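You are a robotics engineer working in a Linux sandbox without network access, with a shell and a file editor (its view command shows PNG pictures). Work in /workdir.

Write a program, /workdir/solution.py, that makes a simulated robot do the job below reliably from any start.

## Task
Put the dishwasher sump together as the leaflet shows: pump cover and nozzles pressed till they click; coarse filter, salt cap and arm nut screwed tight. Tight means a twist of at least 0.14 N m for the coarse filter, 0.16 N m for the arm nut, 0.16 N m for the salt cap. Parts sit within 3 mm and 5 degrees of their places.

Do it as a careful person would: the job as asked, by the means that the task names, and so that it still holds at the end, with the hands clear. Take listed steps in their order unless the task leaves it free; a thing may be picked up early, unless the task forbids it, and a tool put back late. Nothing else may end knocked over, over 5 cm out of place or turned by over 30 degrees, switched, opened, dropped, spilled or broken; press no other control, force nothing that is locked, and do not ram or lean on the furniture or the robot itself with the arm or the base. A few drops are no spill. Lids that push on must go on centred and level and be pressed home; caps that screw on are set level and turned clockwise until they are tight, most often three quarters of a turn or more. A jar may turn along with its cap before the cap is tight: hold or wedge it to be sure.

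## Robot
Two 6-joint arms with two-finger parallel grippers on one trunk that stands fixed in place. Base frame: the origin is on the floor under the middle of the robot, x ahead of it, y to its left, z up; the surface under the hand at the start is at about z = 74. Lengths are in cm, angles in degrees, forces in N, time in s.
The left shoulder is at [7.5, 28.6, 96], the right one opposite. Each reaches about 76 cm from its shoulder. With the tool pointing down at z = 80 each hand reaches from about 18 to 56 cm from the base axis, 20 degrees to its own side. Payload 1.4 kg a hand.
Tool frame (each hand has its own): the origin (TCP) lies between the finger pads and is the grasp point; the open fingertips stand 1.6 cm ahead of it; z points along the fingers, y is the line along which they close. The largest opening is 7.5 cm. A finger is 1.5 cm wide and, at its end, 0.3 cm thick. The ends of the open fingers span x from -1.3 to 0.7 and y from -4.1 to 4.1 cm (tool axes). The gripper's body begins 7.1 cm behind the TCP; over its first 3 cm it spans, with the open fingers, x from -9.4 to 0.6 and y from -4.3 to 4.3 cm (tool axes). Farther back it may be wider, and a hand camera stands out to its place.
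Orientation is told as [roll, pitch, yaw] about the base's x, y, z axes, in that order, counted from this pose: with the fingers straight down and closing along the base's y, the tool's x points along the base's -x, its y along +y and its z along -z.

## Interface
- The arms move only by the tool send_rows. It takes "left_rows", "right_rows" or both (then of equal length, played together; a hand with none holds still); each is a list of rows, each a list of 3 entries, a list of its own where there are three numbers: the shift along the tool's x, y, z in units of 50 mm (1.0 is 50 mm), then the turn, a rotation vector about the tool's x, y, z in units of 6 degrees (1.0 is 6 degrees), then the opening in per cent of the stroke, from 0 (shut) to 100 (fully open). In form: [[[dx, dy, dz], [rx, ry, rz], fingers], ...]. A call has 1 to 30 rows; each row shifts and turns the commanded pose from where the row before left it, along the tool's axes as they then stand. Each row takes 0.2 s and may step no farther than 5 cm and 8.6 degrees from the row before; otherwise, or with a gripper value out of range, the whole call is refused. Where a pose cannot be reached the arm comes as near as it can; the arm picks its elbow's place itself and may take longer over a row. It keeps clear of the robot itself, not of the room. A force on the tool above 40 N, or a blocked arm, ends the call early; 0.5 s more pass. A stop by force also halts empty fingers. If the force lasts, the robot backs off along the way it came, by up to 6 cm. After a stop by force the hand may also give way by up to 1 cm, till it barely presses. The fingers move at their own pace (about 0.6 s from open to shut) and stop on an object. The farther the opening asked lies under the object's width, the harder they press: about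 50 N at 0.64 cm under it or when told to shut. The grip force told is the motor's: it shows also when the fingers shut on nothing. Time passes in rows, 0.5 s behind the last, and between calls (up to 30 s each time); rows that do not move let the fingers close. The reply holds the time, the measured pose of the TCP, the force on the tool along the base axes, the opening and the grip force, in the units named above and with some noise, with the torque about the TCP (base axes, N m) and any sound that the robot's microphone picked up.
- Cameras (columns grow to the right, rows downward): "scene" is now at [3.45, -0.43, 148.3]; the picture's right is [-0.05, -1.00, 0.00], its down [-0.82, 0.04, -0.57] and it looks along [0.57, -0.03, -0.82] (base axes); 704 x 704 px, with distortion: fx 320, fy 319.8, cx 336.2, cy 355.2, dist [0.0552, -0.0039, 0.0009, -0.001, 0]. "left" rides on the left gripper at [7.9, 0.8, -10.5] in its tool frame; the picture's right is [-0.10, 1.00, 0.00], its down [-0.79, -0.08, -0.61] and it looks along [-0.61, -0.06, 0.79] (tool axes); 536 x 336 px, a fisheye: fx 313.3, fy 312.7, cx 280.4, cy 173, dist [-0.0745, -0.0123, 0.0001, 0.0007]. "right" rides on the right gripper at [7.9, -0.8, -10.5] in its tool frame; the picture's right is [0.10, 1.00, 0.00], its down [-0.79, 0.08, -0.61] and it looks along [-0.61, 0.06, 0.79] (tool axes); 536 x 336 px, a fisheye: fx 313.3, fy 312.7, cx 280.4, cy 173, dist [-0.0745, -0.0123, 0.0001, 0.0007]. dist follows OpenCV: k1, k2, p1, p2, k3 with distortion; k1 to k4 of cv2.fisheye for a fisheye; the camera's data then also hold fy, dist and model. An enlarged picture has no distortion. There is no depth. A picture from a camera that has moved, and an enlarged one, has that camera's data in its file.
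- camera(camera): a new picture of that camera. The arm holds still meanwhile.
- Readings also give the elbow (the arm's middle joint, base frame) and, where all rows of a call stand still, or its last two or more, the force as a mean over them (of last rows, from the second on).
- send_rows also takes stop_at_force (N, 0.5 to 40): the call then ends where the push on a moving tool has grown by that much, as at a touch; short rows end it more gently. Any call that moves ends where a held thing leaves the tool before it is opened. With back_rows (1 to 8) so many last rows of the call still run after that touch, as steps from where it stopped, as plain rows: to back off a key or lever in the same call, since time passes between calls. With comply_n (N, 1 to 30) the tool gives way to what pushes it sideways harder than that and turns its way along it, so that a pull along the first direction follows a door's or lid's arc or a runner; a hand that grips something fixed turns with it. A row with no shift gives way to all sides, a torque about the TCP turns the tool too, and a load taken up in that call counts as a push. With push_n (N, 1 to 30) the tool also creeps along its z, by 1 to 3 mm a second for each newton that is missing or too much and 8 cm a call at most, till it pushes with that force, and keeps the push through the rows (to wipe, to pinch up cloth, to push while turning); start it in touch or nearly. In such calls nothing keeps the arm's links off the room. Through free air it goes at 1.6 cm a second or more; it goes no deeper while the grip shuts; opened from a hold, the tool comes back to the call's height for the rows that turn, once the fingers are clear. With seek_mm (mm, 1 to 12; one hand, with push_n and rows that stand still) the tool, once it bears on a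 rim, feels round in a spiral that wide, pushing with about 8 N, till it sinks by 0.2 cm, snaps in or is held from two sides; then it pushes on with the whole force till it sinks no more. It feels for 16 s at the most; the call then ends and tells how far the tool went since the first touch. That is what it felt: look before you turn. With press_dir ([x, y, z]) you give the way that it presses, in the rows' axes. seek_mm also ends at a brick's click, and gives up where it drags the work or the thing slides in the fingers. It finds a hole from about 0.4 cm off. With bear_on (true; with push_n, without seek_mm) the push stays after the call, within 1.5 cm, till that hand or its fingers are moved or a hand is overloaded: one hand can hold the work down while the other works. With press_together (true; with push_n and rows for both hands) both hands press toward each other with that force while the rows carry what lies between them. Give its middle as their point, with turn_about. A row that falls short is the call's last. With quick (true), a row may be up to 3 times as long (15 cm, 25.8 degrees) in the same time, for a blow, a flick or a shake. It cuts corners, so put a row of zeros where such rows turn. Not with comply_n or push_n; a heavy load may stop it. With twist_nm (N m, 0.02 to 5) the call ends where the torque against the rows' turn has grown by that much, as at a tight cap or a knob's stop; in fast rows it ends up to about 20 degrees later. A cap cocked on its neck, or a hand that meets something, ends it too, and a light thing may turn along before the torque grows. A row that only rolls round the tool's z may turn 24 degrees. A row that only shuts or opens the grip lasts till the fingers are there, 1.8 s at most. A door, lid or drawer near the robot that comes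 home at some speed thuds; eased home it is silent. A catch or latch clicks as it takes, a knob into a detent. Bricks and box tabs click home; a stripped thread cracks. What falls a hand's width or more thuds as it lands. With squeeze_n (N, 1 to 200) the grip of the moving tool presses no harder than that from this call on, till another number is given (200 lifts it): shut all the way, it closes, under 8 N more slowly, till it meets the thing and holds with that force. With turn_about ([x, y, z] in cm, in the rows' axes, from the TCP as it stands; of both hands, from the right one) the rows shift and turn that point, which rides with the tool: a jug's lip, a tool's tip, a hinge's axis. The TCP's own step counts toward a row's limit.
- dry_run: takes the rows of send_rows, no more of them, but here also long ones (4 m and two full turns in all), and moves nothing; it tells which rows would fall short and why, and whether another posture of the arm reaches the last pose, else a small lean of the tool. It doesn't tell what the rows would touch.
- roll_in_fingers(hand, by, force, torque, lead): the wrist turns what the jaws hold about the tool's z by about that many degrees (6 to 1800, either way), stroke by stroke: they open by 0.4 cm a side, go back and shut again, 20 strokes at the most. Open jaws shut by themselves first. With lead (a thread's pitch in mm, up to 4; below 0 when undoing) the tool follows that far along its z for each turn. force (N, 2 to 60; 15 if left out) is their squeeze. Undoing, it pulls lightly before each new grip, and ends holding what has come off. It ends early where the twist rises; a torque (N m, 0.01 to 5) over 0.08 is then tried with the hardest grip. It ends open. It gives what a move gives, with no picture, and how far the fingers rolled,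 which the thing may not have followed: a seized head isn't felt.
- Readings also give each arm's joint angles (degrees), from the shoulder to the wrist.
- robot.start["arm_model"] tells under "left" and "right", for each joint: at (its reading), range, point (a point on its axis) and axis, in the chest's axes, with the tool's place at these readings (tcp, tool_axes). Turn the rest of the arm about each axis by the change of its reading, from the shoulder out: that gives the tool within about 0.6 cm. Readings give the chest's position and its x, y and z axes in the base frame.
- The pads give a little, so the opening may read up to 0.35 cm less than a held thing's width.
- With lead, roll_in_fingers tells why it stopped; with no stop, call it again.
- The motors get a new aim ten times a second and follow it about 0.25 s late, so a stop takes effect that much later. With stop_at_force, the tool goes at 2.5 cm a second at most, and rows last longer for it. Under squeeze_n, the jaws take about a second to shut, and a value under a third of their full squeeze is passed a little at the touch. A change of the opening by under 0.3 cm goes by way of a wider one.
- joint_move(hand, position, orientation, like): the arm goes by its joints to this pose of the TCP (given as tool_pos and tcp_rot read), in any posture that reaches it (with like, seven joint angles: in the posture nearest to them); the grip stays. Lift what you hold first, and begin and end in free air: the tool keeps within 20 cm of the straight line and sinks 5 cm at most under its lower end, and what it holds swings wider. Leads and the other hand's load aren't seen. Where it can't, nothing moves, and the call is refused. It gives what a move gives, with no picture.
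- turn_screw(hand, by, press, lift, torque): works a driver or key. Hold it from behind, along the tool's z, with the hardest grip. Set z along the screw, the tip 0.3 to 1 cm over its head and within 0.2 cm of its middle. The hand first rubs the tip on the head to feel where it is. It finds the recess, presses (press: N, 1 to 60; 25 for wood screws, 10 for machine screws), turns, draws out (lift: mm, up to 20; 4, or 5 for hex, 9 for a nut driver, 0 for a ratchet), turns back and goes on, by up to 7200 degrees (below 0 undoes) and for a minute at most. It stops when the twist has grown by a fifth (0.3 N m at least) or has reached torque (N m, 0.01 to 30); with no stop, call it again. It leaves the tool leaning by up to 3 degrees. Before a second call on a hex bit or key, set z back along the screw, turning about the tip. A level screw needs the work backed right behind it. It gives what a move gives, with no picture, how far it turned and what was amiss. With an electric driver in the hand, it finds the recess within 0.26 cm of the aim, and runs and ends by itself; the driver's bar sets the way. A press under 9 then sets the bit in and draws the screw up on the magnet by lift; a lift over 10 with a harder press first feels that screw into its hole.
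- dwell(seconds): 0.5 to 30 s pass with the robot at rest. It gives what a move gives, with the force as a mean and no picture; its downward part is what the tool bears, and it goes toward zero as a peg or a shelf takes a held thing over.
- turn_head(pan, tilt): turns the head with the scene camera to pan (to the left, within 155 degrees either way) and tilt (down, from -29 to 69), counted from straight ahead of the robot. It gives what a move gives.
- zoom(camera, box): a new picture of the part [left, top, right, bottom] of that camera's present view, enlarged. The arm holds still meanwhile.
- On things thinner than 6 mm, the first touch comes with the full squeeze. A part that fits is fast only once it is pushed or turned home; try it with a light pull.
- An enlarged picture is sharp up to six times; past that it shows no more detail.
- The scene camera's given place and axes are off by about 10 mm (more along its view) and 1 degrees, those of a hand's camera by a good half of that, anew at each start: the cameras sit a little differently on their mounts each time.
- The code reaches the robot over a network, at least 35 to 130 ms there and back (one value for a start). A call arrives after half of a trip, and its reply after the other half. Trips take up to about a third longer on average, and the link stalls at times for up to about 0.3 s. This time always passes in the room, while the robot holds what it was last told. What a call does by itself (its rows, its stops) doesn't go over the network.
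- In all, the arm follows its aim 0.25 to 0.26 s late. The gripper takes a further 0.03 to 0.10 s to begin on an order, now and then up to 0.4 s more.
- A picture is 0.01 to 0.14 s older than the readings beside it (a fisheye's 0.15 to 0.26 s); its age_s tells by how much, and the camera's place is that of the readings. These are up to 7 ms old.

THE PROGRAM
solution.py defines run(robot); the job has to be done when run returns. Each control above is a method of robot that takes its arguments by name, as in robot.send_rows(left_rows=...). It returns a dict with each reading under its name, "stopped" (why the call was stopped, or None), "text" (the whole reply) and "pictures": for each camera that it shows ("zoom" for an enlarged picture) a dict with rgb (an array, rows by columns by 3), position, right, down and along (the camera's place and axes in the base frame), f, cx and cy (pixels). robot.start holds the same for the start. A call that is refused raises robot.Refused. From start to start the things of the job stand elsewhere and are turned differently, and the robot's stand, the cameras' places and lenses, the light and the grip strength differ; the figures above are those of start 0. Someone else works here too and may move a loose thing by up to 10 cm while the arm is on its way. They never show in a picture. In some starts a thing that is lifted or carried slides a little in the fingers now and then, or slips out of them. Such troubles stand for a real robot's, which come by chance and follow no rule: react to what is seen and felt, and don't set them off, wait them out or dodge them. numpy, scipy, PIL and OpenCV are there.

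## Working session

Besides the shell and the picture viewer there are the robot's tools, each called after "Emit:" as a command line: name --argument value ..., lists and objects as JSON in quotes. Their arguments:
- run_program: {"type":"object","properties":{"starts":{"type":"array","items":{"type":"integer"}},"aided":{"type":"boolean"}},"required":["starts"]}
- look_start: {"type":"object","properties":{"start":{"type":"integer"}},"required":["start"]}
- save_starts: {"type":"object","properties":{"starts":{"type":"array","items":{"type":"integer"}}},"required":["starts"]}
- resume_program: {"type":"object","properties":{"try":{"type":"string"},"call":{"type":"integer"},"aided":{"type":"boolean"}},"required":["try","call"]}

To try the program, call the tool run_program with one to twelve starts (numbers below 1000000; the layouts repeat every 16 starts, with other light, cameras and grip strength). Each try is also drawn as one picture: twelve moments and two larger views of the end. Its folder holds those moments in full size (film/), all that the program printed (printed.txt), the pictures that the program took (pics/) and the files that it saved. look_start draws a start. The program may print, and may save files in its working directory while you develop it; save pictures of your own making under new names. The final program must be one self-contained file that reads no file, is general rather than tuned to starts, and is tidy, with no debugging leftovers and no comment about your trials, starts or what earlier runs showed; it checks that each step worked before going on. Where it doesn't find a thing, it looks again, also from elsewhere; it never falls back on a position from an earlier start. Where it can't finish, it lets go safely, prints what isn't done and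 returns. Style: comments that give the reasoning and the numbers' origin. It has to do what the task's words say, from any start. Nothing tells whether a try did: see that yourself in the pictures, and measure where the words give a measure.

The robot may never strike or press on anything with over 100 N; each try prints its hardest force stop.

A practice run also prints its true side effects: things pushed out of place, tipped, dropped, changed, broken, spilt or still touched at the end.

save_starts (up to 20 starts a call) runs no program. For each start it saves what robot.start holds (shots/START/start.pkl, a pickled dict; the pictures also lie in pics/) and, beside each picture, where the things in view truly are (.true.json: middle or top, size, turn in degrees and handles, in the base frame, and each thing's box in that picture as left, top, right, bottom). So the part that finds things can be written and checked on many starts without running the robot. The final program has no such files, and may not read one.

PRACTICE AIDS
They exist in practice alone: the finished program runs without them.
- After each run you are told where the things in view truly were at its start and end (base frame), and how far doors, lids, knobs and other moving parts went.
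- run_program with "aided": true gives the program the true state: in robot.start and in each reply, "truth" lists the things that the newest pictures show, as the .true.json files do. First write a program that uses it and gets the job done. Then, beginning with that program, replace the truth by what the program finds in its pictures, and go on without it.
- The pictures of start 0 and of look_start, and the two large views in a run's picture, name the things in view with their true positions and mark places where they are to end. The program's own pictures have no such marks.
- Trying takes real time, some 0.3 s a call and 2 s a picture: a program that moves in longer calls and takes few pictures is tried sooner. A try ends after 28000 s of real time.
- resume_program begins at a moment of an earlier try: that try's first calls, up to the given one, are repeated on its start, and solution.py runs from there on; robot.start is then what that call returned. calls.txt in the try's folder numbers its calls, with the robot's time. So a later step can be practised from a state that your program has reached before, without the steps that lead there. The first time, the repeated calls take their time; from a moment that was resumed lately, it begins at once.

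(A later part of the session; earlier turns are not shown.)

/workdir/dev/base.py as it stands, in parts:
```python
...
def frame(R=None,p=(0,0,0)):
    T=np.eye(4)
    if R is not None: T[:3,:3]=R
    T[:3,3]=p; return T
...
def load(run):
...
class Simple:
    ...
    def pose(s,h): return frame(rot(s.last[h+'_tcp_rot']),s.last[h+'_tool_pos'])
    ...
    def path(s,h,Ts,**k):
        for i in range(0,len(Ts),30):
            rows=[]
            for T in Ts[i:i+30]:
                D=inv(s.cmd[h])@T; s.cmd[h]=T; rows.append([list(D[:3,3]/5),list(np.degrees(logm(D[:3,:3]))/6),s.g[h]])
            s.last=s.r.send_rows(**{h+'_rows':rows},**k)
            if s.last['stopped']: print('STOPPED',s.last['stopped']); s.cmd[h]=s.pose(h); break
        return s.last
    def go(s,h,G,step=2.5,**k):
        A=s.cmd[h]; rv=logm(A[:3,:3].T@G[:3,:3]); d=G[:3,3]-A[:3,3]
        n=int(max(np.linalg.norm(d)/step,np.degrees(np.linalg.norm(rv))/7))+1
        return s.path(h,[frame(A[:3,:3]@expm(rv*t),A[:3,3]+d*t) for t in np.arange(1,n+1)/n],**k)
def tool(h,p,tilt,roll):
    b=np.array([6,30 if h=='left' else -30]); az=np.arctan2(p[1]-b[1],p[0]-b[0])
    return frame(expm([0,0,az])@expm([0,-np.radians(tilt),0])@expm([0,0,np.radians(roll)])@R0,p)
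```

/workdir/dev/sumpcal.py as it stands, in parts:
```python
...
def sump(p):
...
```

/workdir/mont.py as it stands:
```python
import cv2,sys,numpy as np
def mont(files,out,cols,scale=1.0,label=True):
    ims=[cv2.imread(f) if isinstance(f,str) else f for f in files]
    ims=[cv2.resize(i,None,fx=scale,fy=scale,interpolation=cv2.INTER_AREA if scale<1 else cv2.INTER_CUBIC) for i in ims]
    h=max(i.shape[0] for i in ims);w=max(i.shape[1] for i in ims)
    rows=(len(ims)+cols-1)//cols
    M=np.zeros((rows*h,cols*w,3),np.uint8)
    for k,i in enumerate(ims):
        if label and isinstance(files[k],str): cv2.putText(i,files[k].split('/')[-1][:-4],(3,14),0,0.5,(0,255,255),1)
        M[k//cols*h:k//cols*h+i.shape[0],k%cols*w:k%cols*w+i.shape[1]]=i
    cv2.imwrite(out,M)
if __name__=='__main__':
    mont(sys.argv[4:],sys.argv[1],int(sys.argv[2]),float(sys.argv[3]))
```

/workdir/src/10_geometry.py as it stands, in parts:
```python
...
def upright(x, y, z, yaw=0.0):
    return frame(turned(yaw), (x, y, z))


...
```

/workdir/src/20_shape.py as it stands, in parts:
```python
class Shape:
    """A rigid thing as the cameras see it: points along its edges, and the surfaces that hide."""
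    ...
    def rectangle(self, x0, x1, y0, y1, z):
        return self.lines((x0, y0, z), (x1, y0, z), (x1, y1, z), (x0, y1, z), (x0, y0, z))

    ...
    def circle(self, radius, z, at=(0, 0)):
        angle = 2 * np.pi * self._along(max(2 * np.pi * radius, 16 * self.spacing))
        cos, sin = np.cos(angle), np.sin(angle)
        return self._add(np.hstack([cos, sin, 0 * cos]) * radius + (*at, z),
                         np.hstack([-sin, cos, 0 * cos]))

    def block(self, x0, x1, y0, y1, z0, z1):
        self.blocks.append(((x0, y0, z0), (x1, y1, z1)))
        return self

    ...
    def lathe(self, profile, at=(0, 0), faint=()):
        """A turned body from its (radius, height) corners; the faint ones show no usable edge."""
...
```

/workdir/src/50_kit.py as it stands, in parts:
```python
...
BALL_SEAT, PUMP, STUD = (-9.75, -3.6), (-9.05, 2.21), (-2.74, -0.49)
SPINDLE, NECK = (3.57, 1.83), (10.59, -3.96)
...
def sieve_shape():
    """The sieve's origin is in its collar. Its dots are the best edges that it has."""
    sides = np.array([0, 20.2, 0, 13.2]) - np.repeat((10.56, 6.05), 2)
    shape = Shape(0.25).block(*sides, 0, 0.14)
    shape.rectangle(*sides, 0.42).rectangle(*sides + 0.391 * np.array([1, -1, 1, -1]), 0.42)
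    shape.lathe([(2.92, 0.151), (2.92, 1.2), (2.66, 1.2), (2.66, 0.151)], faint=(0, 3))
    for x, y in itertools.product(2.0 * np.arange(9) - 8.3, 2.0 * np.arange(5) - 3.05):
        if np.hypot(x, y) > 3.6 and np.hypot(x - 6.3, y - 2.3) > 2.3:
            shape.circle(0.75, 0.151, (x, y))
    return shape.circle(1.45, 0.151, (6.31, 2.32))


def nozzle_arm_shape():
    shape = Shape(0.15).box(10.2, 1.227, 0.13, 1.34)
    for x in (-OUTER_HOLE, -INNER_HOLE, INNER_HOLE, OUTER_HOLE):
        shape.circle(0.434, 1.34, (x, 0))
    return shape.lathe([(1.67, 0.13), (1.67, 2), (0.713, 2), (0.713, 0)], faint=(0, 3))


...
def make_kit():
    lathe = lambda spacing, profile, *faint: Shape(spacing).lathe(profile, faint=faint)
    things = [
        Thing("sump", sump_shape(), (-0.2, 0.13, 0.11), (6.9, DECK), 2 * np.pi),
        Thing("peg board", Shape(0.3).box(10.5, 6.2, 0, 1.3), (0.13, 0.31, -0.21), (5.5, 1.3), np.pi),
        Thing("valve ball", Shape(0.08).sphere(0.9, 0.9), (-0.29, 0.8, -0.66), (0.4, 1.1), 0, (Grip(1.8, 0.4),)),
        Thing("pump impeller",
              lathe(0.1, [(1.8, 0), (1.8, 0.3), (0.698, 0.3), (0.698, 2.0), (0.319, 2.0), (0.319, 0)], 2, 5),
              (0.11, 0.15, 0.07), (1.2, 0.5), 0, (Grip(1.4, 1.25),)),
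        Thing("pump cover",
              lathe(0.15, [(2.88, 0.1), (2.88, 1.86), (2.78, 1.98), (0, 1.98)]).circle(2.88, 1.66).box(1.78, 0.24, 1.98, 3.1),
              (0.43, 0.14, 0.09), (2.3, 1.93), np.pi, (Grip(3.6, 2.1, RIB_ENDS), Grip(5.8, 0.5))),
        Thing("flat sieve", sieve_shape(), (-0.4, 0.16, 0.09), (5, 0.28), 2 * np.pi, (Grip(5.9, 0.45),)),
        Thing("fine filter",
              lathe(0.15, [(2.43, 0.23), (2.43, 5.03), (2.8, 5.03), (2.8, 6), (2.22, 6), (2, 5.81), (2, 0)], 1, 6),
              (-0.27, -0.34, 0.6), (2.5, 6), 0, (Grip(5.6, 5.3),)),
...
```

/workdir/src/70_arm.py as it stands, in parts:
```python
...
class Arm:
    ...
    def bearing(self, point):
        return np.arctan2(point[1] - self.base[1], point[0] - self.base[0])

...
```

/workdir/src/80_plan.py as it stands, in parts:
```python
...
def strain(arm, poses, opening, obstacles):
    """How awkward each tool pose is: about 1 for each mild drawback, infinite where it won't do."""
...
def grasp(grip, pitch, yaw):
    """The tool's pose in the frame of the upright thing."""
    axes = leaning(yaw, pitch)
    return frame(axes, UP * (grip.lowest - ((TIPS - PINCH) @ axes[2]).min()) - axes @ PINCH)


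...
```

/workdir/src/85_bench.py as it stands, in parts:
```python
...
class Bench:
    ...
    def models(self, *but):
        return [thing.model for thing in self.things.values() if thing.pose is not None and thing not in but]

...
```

View /workdir/tmp/m2.png

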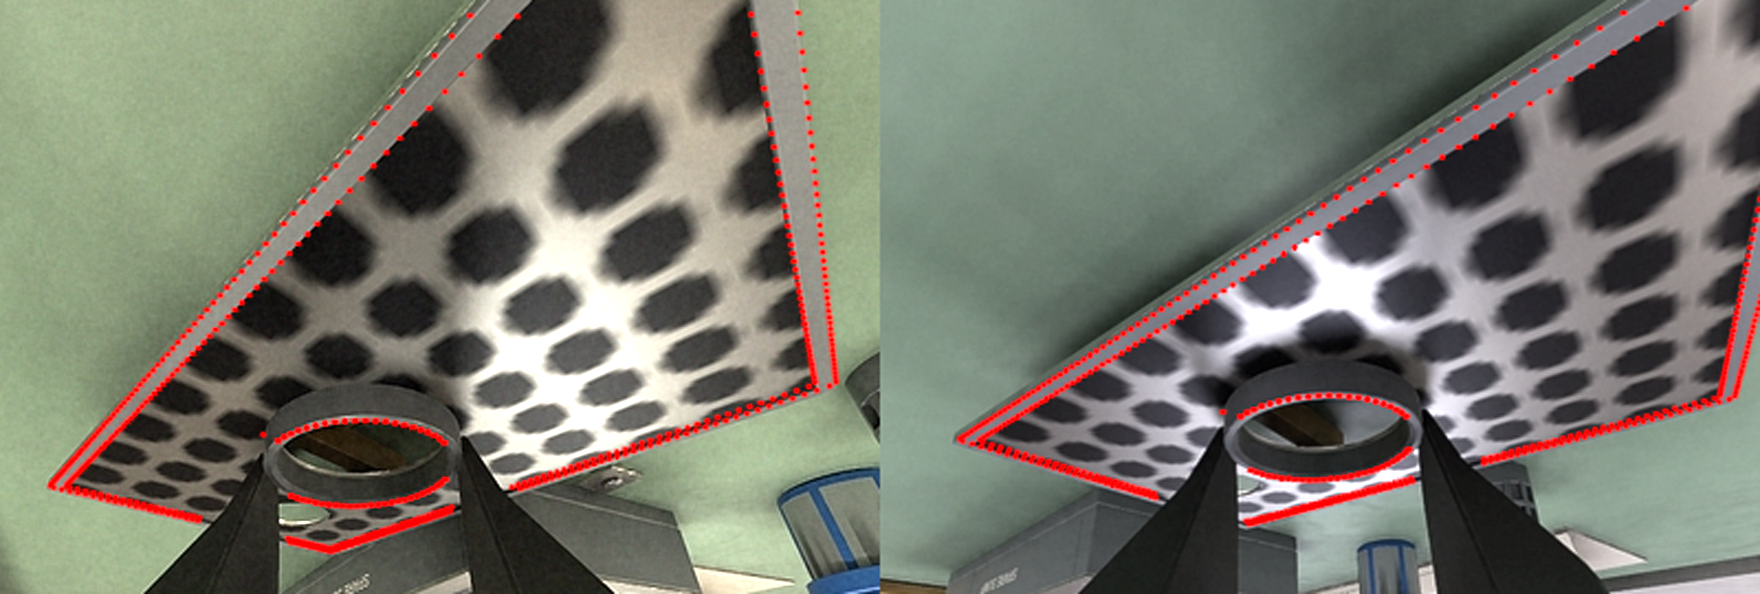

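```bash
cd /workdir && sed -i 's/block(\*sides, 0, 0.14)/block(*sides, 0.151 - 0.11, 0.151 - 0.01)/' src/50_kit.py && python dev/cal.py "flat sieve" "10.56=10.45 6.05=5.95 20.2=19.8 13.2=12.8 0.42=0.25 0.391 0.151=0.0 8.3=8.28 3.05=3.03 0.75 1.45 6.31 2.32" "011*" 16 | tail -4; python - <<'E'
import cv2,numpy as np
im=cv2.imread('/workdir/tmp/m.png'); a=im[200:320,536+120:536+280]; b=im[536+190:536+310,1072+160:1072+320]
cv2.imwrite('/workdir/tmp/m2.png',cv2.convertScaleAbs(cv2.resize(np.hstack([a,b]),None,fx=5,fy=5,interpolation=cv2.INTER_CUBIC),alpha=1.8))
E
```

```text
n 16 rms 0.44 q 0.89 10.56->10.564(0.005) 6.05->6.045(0.006) 20.2->19.749(0.013) 13.2->12.843(0.009) 0.42->0.350(0.006) 0.391->0.385(0.001) 0.151->0.181(0.005) 8.3->8.319(0.005) 3.05->3.061(0.006) 0.75->0.750(0.001) 1.45->1.375(0.011) 6.31->6.320(0.016) 2.32->2.332(0.013)
range ratio 0.9934
n 16 rms 0.43 q 0.89 10.56->10.569(0.005) 6.05->6.052(0.006) 20.2->19.755(0.013) 13.2->12.842(0.009) 0.42->0.355(0.006) 0.391->0.385(0.001) 0.151->0.190(0.005) 8.3->8.323(0.005) 3.05->3.070(0.006) 0.75->0.750(0.001) 1.45->1.376(0.011) 6.31->6.317(0.016) 2.32->2.324(0.013)
range ratio 0.9942
```

View /workdir/tmp/m2.png

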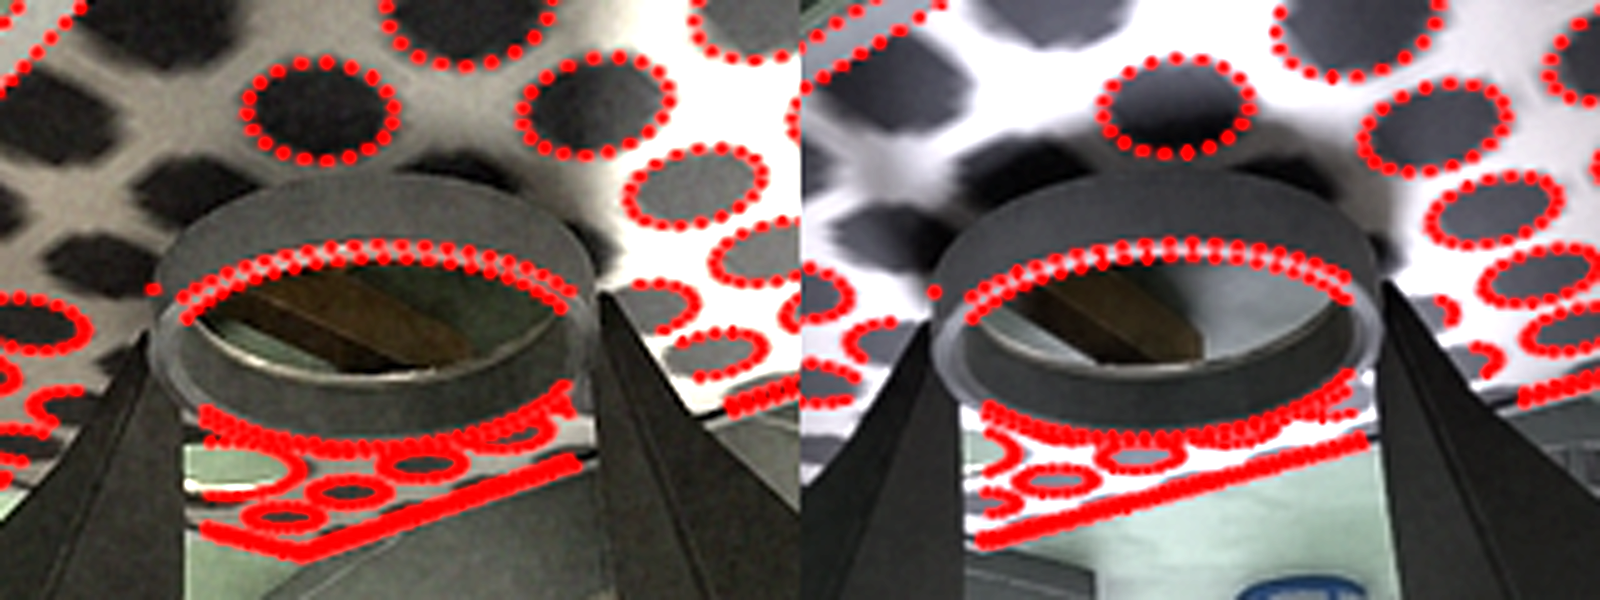

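```bash
cd /workdir && python - <<'E'
s=open('src/50_kit.py').read()
a=s.index('    sides = np.array([0, 20.2'); b=s.index('def nozzle_arm_shape')
s=s[:a]+'''    shape = Shape(0.25).block(-10.6, 9.6, -6.1, 7.1, 0, 0.17)
    shape.rectangle(-10.57, 9.57, -6.06, 7.06, 0.35).rectangle(-10.18, 9.18, -5.67, 6.7, 0.35)
    shape.lathe([(2.92, 0.18), (2.92, 1.2), (2.64, 1.2), (2.64, 0.18)], faint=(0, 3))
    for x, y in itertools.product(2 * np.arange(9) - 8.32, 2 * np.arange(5) - 3.07):
        if np.hypot(x, y) > 3.6 and np.hypot(x - 6.3, y - 2.3) > 2.3:
            shape.circle(0.75, 0.18, (x, y))
    return shape.circle(1.4, 0.18, np.subtract(SPINDLE, STUD))


'''+s[b:]
s=s.replace("[(1.8, 0), (1.8, 0.3), (0.698, 0.3), (0.698, 2.0), (0.319, 2.0), (0.319, 0)]","[(1.8, 0.05), (1.8, 0.28), (0.7, 0.28), (0.7, 2.0), (0.33, 2.0), (0.33, 0)]")
open('src/50_kit.py','w').write(s)
E
cat > solution.py <<'E'
import sys; sys.path.insert(0,'/workdir/dev')
from base import *
def run(robot):
    S=Simple(robot); rs=np.random.RandomState(1)
    for h,o,P in (('right','left',[47,-14,91]),('left','right',[50,3,88])):
        S.go(o,tool(o,[27,44 if o=='left' else -44,100],20,0))
        T0=tool(h,P,22,0); at=lambda p: frame(T0,T0[:3,3]+p)
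        for name,r0,n,per in (('plain',0,6,4),('h.45/12/4',.45,12,4),('h.7/16/4',.7,16,4),('h.6/12/3',.6,12,3),('h.5/18/6',.5,18,6)):
            E=[]
            for t in range(4):
                p=np.r_[rs.uniform(-.5,.5,2),3]; S.go(h,at(p+[0,0,2])); S.go(h,at(p)); e=[]
                for k in range(3):
                    p0=p; p=p+np.r_[rs.uniform(-.15,.15,2),-.5]
                    S.path(h,[at(p+(p0-p)*[0,0,1-s]+r0*(1-s)*np.array([np.cos(2*np.pi*i/per),np.sin(2*np.pi*i/per),0])) for i,s in enumerate(np.arange(1,n+1)/n)])
                    e.append(S.pose(h)[:3,3]-at(p)[:3,3])
                S.path(h,[at(p-[0,0,.1*i]) for i in range(1,5)]); e.append(S.pose(h)[:3,3]-at(p-[0,0,.4])[:3,3]); E.append(e)
            E=np.array(E); d=np.diff(E,axis=1)
            print(h,name,'mean',E[:,1:3].mean((0,1)),'step',np.sqrt((d[:,:2]**2).mean((0,1))),'drift',d[:,2].mean(0),d[:,2].std(0))
E
```

```text
(no output)
```

Emit:
run_program --starts '[3,6]'

```text
start 3: the program crashed; ended at 2 s after 1 calls; force stops 0; side effects: none; picture: runs/013_start3/film.png
truly, at the start (base frame, cm): pump impeller middle [38.3, -30.4, 76.3], turned -84.0 degrees; valve ball middle [39.8, -45.5, 76.0], turned 6.0 degrees; flat sieve middle [38.2, 20.3, 76.0], turned -104.0 degrees; fine filter middle [60.7, 15.3, 77.0], turned -93.0 degrees; thrust ring middle [38.8, -35.8, 75.7], turned -84.0 degrees; nozzle arm middle [64.8, -34.7, 75.0], turned -86.0 degrees; pump cover middle [73.0, 21.4, 75.5], turned -105.0 degrees; coarse filter middle [56.6, 23.4, 77.6], turned -72.0 degrees; arm nut middle [39.3, -40.9, 76.0], turned -84.0 degrees; yellow nozzle middle [32.8, -40.7, 75.6], turned -84.0 degrees; green nozzle middle [31.8, -30.7, 75.6], turned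 -84.0 degrees; green nozzle middle [33.3, -45.7, 75.6], turned -84.0 degrees; yellow nozzle middle [32.3, -35.7, 75.6], turned -84.0 degrees; salt cap middle [66.6, -51.8, 74.9], turned -72.0 degrees; sieve rest middle [38.5, 21.5, 74.7], turned -104.0 degrees; peg board middle [36.5, -37.8, 74.9], turned -84.0 degrees
truly, at the end (base frame, cm): pump impeller middle [38.3, -30.4, 76.3], turned -84.0 degrees; valve ball middle [39.8, -45.5, 76.0], turned 6.0 degrees; flat sieve middle [38.2, 20.3, 76.0], turned -104.0 degrees; fine filter middle [60.7, 15.3, 77.0], turned -93.0 degrees; thrust ring middle [38.8, -35.8, 75.7], turned -84.0 degrees; nozzle arm middle [64.8, -34.7, 75.0], turned -86.0 degrees; pump cover middle [73.0, 21.4, 75.5], turned -105.0 degrees; coarse filter middle [56.6, 23.4, 77.6], turned -72.0 degrees; arm nut middle [39.3, -40.9, 76.0], turned -84.0 degrees; yellow nozzle middle [32.8, -40.7, 75.6], turned -84.0 degrees; green nozzle middle [31.8, -30.7, 75.6], turned -84.0 degrees; green nozzle middle [33.3, -45.7, 75.6], turned -84.0 degrees; yellow nozzle middle [32.3, -35.7, 75.6], turned -84.0 degrees; salt cap middle [66.6, -51.8, 74.9], turned -72.0 degrees; marker ball middle [42.0, 55.0, 76.5], turned -90.0 degrees; brass thumb nut middle [44.5, 49.5, 75.7], turned -90.0 degrees
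Traceback (most recent call last):
  File "solution.py", line 11, in run
    p=np.r_[rs.uniform(-.5,.5,2),3]; S.go(h,at(p+[0,0,2])); S.go(h,at(p)); e=[]
                                            ~~^^^^^^^^^^^
  File "solution.py", line 7, in <lambda>
    T0=tool(h,P,22,0); at=lambda p: frame(T0,T0[:3,3]+p)
                                    ~~~~~^^^^^^^^^^^^^^^
  File "/workdir/dev/base.py", line 10, in frame
    if R is not None: T[:3,:3]=R
                      ~^^^^^^^
ValueError: could not broadcast input array from shape (4,4) into shape (3,3)

start 6: the program crashed; ended at 4 s after 1 calls; force stops 0; side effects: none; picture: runs/013_start6/film.png
truly, at the start (base frame, cm): pump impeller middle [40.8, -30.0, 76.3], turned -92.0 degrees; valve ball middle [40.2, -45.2, 76.0], turned -2.0 degrees; flat sieve middle [34.9, 10.5, 76.0], turned -107.0 degrees; fine filter middle [61.8, 12.8, 77.0], turned -58.0 degrees; thrust ring middle [40.6, -35.4, 75.7], turned -92.0 degrees; nozzle arm middle [56.3, -35.6, 75.0], turned -123.0 degrees; pump cover middle [59.2, 21.7, 75.5], turned -86.0 degrees; coarse filter middle [51.2, 19.1, 77.6], turned -51.0 degrees; arm nut middle [40.4, -40.6, 76.0], turned -92.0 degrees; yellow nozzle middle [33.9, -39.4, 75.6], turned -92.0 degrees; green nozzle middle [34.3, -29.4, 75.6], turned -92.0 degrees; green nozzle middle [33.7, -44.4, 75.6], turned -92.0 degrees; yellow nozzle middle [34.1, -34.4, 75.6], turned -92.0 degrees; salt cap middle [63.5, -54.0, 74.9], turned -82.0 degrees; sieve rest middle [35.2, 11.7, 74.7], turned -107.0 degrees; peg board middle [38.0, -37.1, 74.9], turned -92.0 degrees
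truly, at the end (base frame, cm): pump impeller middle [40.8, -30.0, 76.3], turned -92.0 degrees; valve ball middle [40.2, -45.2, 76.0], turned -2.0 degrees; flat sieve middle [34.9, 10.5, 76.0], turned -107.0 degrees; fine filter middle [61.8, 12.8, 77.0], turned -58.0 degrees; thrust ring middle [40.6, -35.4, 75.7], turned -92.0 degrees; nozzle arm middle [56.3, -35.6, 75.0], turned -123.0 degrees; pump cover middle [59.2, 21.7, 75.5], turned -86.0 degrees; coarse filter middle [51.2, 19.1, 77.6], turned -51.0 degrees; arm nut middle [40.4, -40.6, 76.0], turned -92.0 degrees; yellow nozzle middle [33.9, -39.4, 75.6], turned -92.0 degrees; green nozzle middle [34.3, -29.4, 75.6], turned -92.0 degrees; green nozzle middle [33.7, -44.4, 75.6], turned -92.0 degrees; yellow nozzle middle [34.1, -34.4, 75.6], turned -92.0 degrees; salt cap middle [63.5, -54.0, 74.9], turned -82.0 degrees; marker ball middle [42.0, 55.0, 76.5], turned -90.0 degrees; brass thumb nut middle [44.5, 49.5, 75.7], turned -90.0 degrees
Traceback (most recent call last):
  File "solution.py", line 11, in run
    p=np.r_[rs.uniform(-.5,.5,2),3]; S.go(h,at(p+[0,0,2])); S.go(h,at(p)); e=[]
                                            ~~^^^^^^^^^^^
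  File "solution.py", line 7, in <lambda>
    T0=tool(h,P,22,0); at=lambda p: frame(T0,T0[:3,3]+p)
                                    ~~~~~^^^^^^^^^^^^^^^
  File "/workdir/dev/base.py", line 10, in frame
    if R is not None: T[:3,:3]=R
                      ~^^^^^^^
ValueError: could not broadcast input array from shape (4,4) into shape (3,3)
```

```bash
cd /workdir && sed -i 's/if R is not None: T\[:3,:3\]=R$/if R is not None: T[:3,:3]=R[:3,:3]/' dev/base.py
```

```text
(no output)
```

Emit:
run_program --starts '[6]' --aided true

```text
start 6: the program ran to its end; ended at 510 s after 242 calls; force stops 0; side effects: none; picture: runs/014_start6/film.png
truly, at the start (base frame, cm): pump impeller middle [40.8, -30.0, 76.3], turned -92.0 degrees; valve ball middle [40.2, -45.2, 76.0], turned -2.0 degrees; flat sieve middle [34.9, 10.5, 76.0], turned -107.0 degrees; fine filter middle [61.8, 12.8, 77.0], turned -58.0 degrees; thrust ring middle [40.6, -35.4, 75.7], turned -92.0 degrees; nozzle arm middle [56.3, -35.6, 75.0], turned -123.0 degrees; pump cover middle [59.2, 21.7, 75.5], turned -86.0 degrees; coarse filter middle [51.2, 19.1, 77.6], turned -51.0 degrees; arm nut middle [40.4, -40.6, 76.0], turned -92.0 degrees; yellow nozzle middle [33.9, -39.4, 75.6], turned -92.0 degrees; green nozzle middle [34.3, -29.4, 75.6], turned -92.0 degrees; green nozzle middle [33.7, -44.4, 75.6], turned -92.0 degrees; yellow nozzle middle [34.1, -34.4, 75.6], turned -92.0 degrees; salt cap middle [63.5, -54.0, 74.9], turned -82.0 degrees; sieve rest middle [35.2, 11.7, 74.7], turned -107.0 degrees; peg board middle [38.0, -37.1, 74.9], turned -92.0 degrees
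truly, at the end (base frame, cm): pump impeller middle [40.8, -30.0, 76.3], turned -92.0 degrees; valve ball middle [40.2, -45.2, 76.0], turned -2.0 degrees; flat sieve middle [34.9, 10.5, 76.0], turned -107.0 degrees; fine filter middle [61.8, 12.8, 77.0], turned -58.0 degrees; thrust ring middle [40.6, -35.4, 75.7], turned -92.0 degrees; nozzle arm middle [56.3, -35.6, 75.0], turned -123.0 degrees; pump cover middle [59.2, 21.7, 75.5], turned -86.0 degrees; coarse filter middle [51.2, 19.1, 77.6], turned -51.0 degrees; arm nut middle [40.4, -40.6, 76.0], turned -92.0 degrees; yellow nozzle middle [33.9, -39.4, 75.6], turned -92.0 degrees; green nozzle middle [34.3, -29.4, 75.6], turned -92.0 degrees; green nozzle middle [33.7, -44.4, 75.6], turned -92.0 degrees; yellow nozzle middle [34.1, -34.4, 75.6], turned -92.0 degrees; salt cap middle [63.5, -54.0, 74.9], turned -82.0 degrees; sieve rest middle [35.2, 11.7, 74.7], turned -107.0 degrees; peg board middle [38.0, -37.1, 74.9], turned -92.0 degrees
right plain mean [ 0.1  -0.07  0.1 ] step [0.05 0.08 0.12] drift [-0.03  0.    0.04] [0.02 0.02 0.05]
right h.45/12/4 mean [ 0.07 -0.05 -0.07] step [0.07 0.03 0.06] drift [-0.04 -0.01  0.08] [0.06 0.06 0.1 ]
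right h.7/16/4 mean [-0.08 -0.1  -0.17] step [0.06 0.05 0.09] drift [0.05 0.03 0.14] [0.05 0.07 0.05]
right h.6/12/3 mean [-0.06 -0.05 -0.09] step [0.05 0.06 0.17] drift [-0.01 -0.    0.06] [0.02 0.03 0.04]
right h.5/18/6 mean [-0.14 -0.11 -0.08] step [0.06 0.04 0.06] drift [0.07 0.02 0.16] [0.09 0.05 0.08]
left plain mean [ 0.01  0.04 -0.15] step [0.1  0.06 0.24] drift [-0.02  0.03 -0.01] [0.04 0.02 0.13]
left h.45/12/4 mean [ 0.07 -0.07 -0.04] step [0.07 0.06 0.18] drift [-0.02  0.02 -0.03] [0.03 0.03 0.07]
left h.7/16/4 mean [ 0.08 -0.14  0.04] step [0.07 0.05 0.11] drift [-0.05  0.05  0.01] [0.03 0.01 0.07]
left h.6/12/3 mean [ 0.   -0.14  0.07] step [0.05 0.03 0.14] drift [ 0.04 -0.04  0.1 ] [0.03 0.03 0.06]
left h.5/18/6 mean [-0.25 -0.2  -0.28] step [0.07 0.06 0.17] drift [ 0.09 -0.03  0.2 ] [0.08 0.06 0.13]
```

```bash
cd /workdir && cat tmp/p.py | head -20; cat > tmp/s.py <<'E'
import sys; sys.path.insert(0,'/workdir/dev')
from lib import *
R=type('R',(),{'start':pickle.load(open('shots/0/start.pkl','rb'))})
J=Bench(R); T=J.things; S=J.sump.pose=upright(49.13,-7.27,74,-np.pi/2)
T['flat sieve'].pose=S@upright(*STUD,DECK); T['fine filter'].pose=S@upright(*STUD,1.2)
for n,seat in (('coarse filter',(*STUD,1.4)),('salt cap',(*NECK,5.3)),('arm nut',(*SPINDLE,11.8))):
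    if n=='arm nut': T['nozzle arm'].pose=S@upright(*SPINDLE,9.67)
    k=T[n]; k.pose=S@upright(*seat)
    for h,a in J.arms.items():
      for g in k.grips[:2]:
        for p in (15,22,30,38):
            b=a.bearing(k.pose[:3,3]); c=strain(a,[upright(*k.pose[:3,3],b+y*DEG)@grasp(g,p*DEG,0) for y in range(-100,101,10)],g.width+1,J.models(k))
            if np.isfinite(c).any(): print(n,h,g.width,p,' '.join('%2d'%x if x<99 else ' .' for x in c))
E
python tmp/s.py
```

```text
import sys; sys.path.insert(0,'/workdir/dev')
from lib import *
SE={'valve ball':(*BALL_SEAT,1.4),'pump impeller':(*PUMP,1),'pump cover':(*PUMP,1.5),'flat sieve':(*STUD,5),'fine filter':(*STUD,1.1),'coarse filter':(*STUD,1.3),'salt cap':(*NECK,5.1),'thrust ring':(*SPINDLE,8.7),'nozzle arm':(*SPINDLE,9.5),'arm nut':(*SPINDLE,11.6),'yellow nozzle 1':(3.55-8.4,1.8,10.1),'green nozzle 1':(3.55-4.7,1.8,10.1)}
for i in range(12):
    K=make_kit(); P=pickle.load(open(f'tmp/lay{i}.pkl','rb'))
    for n in K: K[n].pose=P[n]
    R=type('R',(),dict(start=pickle.load(open(f'shots/{i}/start.pkl','rb')))); A={h:Arm(R,h) for h in('left','right')}; t=time.time(); o=[]
    for n,s in SE.items():
        k=K[n]; a=A['left' if k.pose[1,3]>0 else 'right']; seat=P['sump']@upright(*s); ob=[x.model for x in K.values() if x is not k]
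        p=planned(a,k,k.pose,ob,seat); tag=''
        if p.cost==np.inf: p=planned(a,k,k.pose,ob); tag='F'
        if p.cost==np.inf: p=planned(a,k,k.pose,[]); tag='B'
        o.append(f"{n.split()[-1][:3] if 'filter' not in n else n[:3]}:{tag}{p.cost:.0f}/{np.arccos(-p.grasp[2,2])/DEG:.0f}" if p.grip else n+' NONE'); k.pose=seat
    print(i,*o,round(time.time()-t,1))
coarse filter left 4.3 22  .  .  .  .  .  .  5  4  3  3  3  3  3  4  5  .  .  .  .  .  .
coarse filter left 4.3 30  .  .  .  .  6  4  2  1  1  0  0  0  1  1  2  4  6  .  .  .  .
coarse filter left 4.3 38  .  .  .  8  4  2  1  1  0  0  0  0  0  1  1  2  4  8  .  .  .
coarse filter left 0.8 22  .  .  .  .  .  .  5  4  3  2  2  2  3  4  5  .  .  .  .  .  .
coarse filter left 0.8 30  .  .  .  .  5  3  1  0  0  0  0  0  0  0  1  3  5  .  .  .  .
coarse filter left 0.8 38  .  .  .  7  3  1  0  0  0  0  0  0  0  0  0  1  3  7  .  .  .
coarse filter right 4.3 15  8  7  5  4  4  3  2  2  1  1  1  1  1  2  2  3  3  4  5  7  8
coarse filter right 4.3 22  .  7  5  3  2  2  1  1  1  0  0  1  1  1  1  2  2  3  5  7  .
coarse filter right 4.3 30  .  8  5  3  2  1  1  1  0  0  0  0  1  1  1  1  2  3  5  8  .
coarse filter right 4.3 38  .  .  5  3  2  1  1  1  0  0  0  0  1  .  2  2  2  3  5  .  .
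coarse filter right 0.8 15  7  6  5  4  3  2  1  1  1  0  0  0  1  1  1  2  3  4  5  6  7
coarse filter right 0.8 22  .  6  4  3  2  1  0  0  0  0  0  0  0  0  0  1  2  3  4  6  .
coarse filter right 0.8 30  .  7  4  2  1  1  0  0  0  0  0  0  0  0  0  1  1  2  4  7  .
coarse filter right 0.8 38  .  .  4  2  1  1  0  0  0  0  0  0  0  0  0  1  1  2  4  .  .
salt cap left 4.85 38  .  .  .  .  .  .  .  5  3  3  2  3  3  5  .  .  .  .  .  .  .
salt cap right 4.85 15  5  4  3  3  2  2  1  1  1  1  1  1  1  1  1  2  2  3  3  4  5
salt cap right 4.85 22  5  4  3  3  2  2  1  1  1  1  1  1  1  1  1  2  2  3  3  4  5
salt cap right 4.85 30  .  4  4  3  2  2  1  1  1  1  1  1  1  1  1  2  2  3  4  4  .
salt cap right 4.85 38  .  5  4  3  2  2  1  1  1  1  0  1  1  1  1  2  2  3  4  5  .
arm nut left 3.0 38  .  .  .  .  .  .  .  5  3  3  2  3  3  5  .  .  .  .  .  .  .
arm nut right 3.0 15  .  7  6  5  4  3  2  2  2  1  1  1  2  2  2  3  4  5  6  7  .
arm nut right 3.0 22  .  .  5  4  2  2  1  1  0  0  0  0  0  1  1  2  2  4  5  .  .
arm nut right 3.0 30  .  .  5  3  2  1  1  0  0  0  0  0  0  0  1  1  2  3  5  .  .
arm nut right 3.0 38  .  .  5  3  2  1  1  0  0  0  0  0  0  0  1  1  2  3  5  .  .
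```

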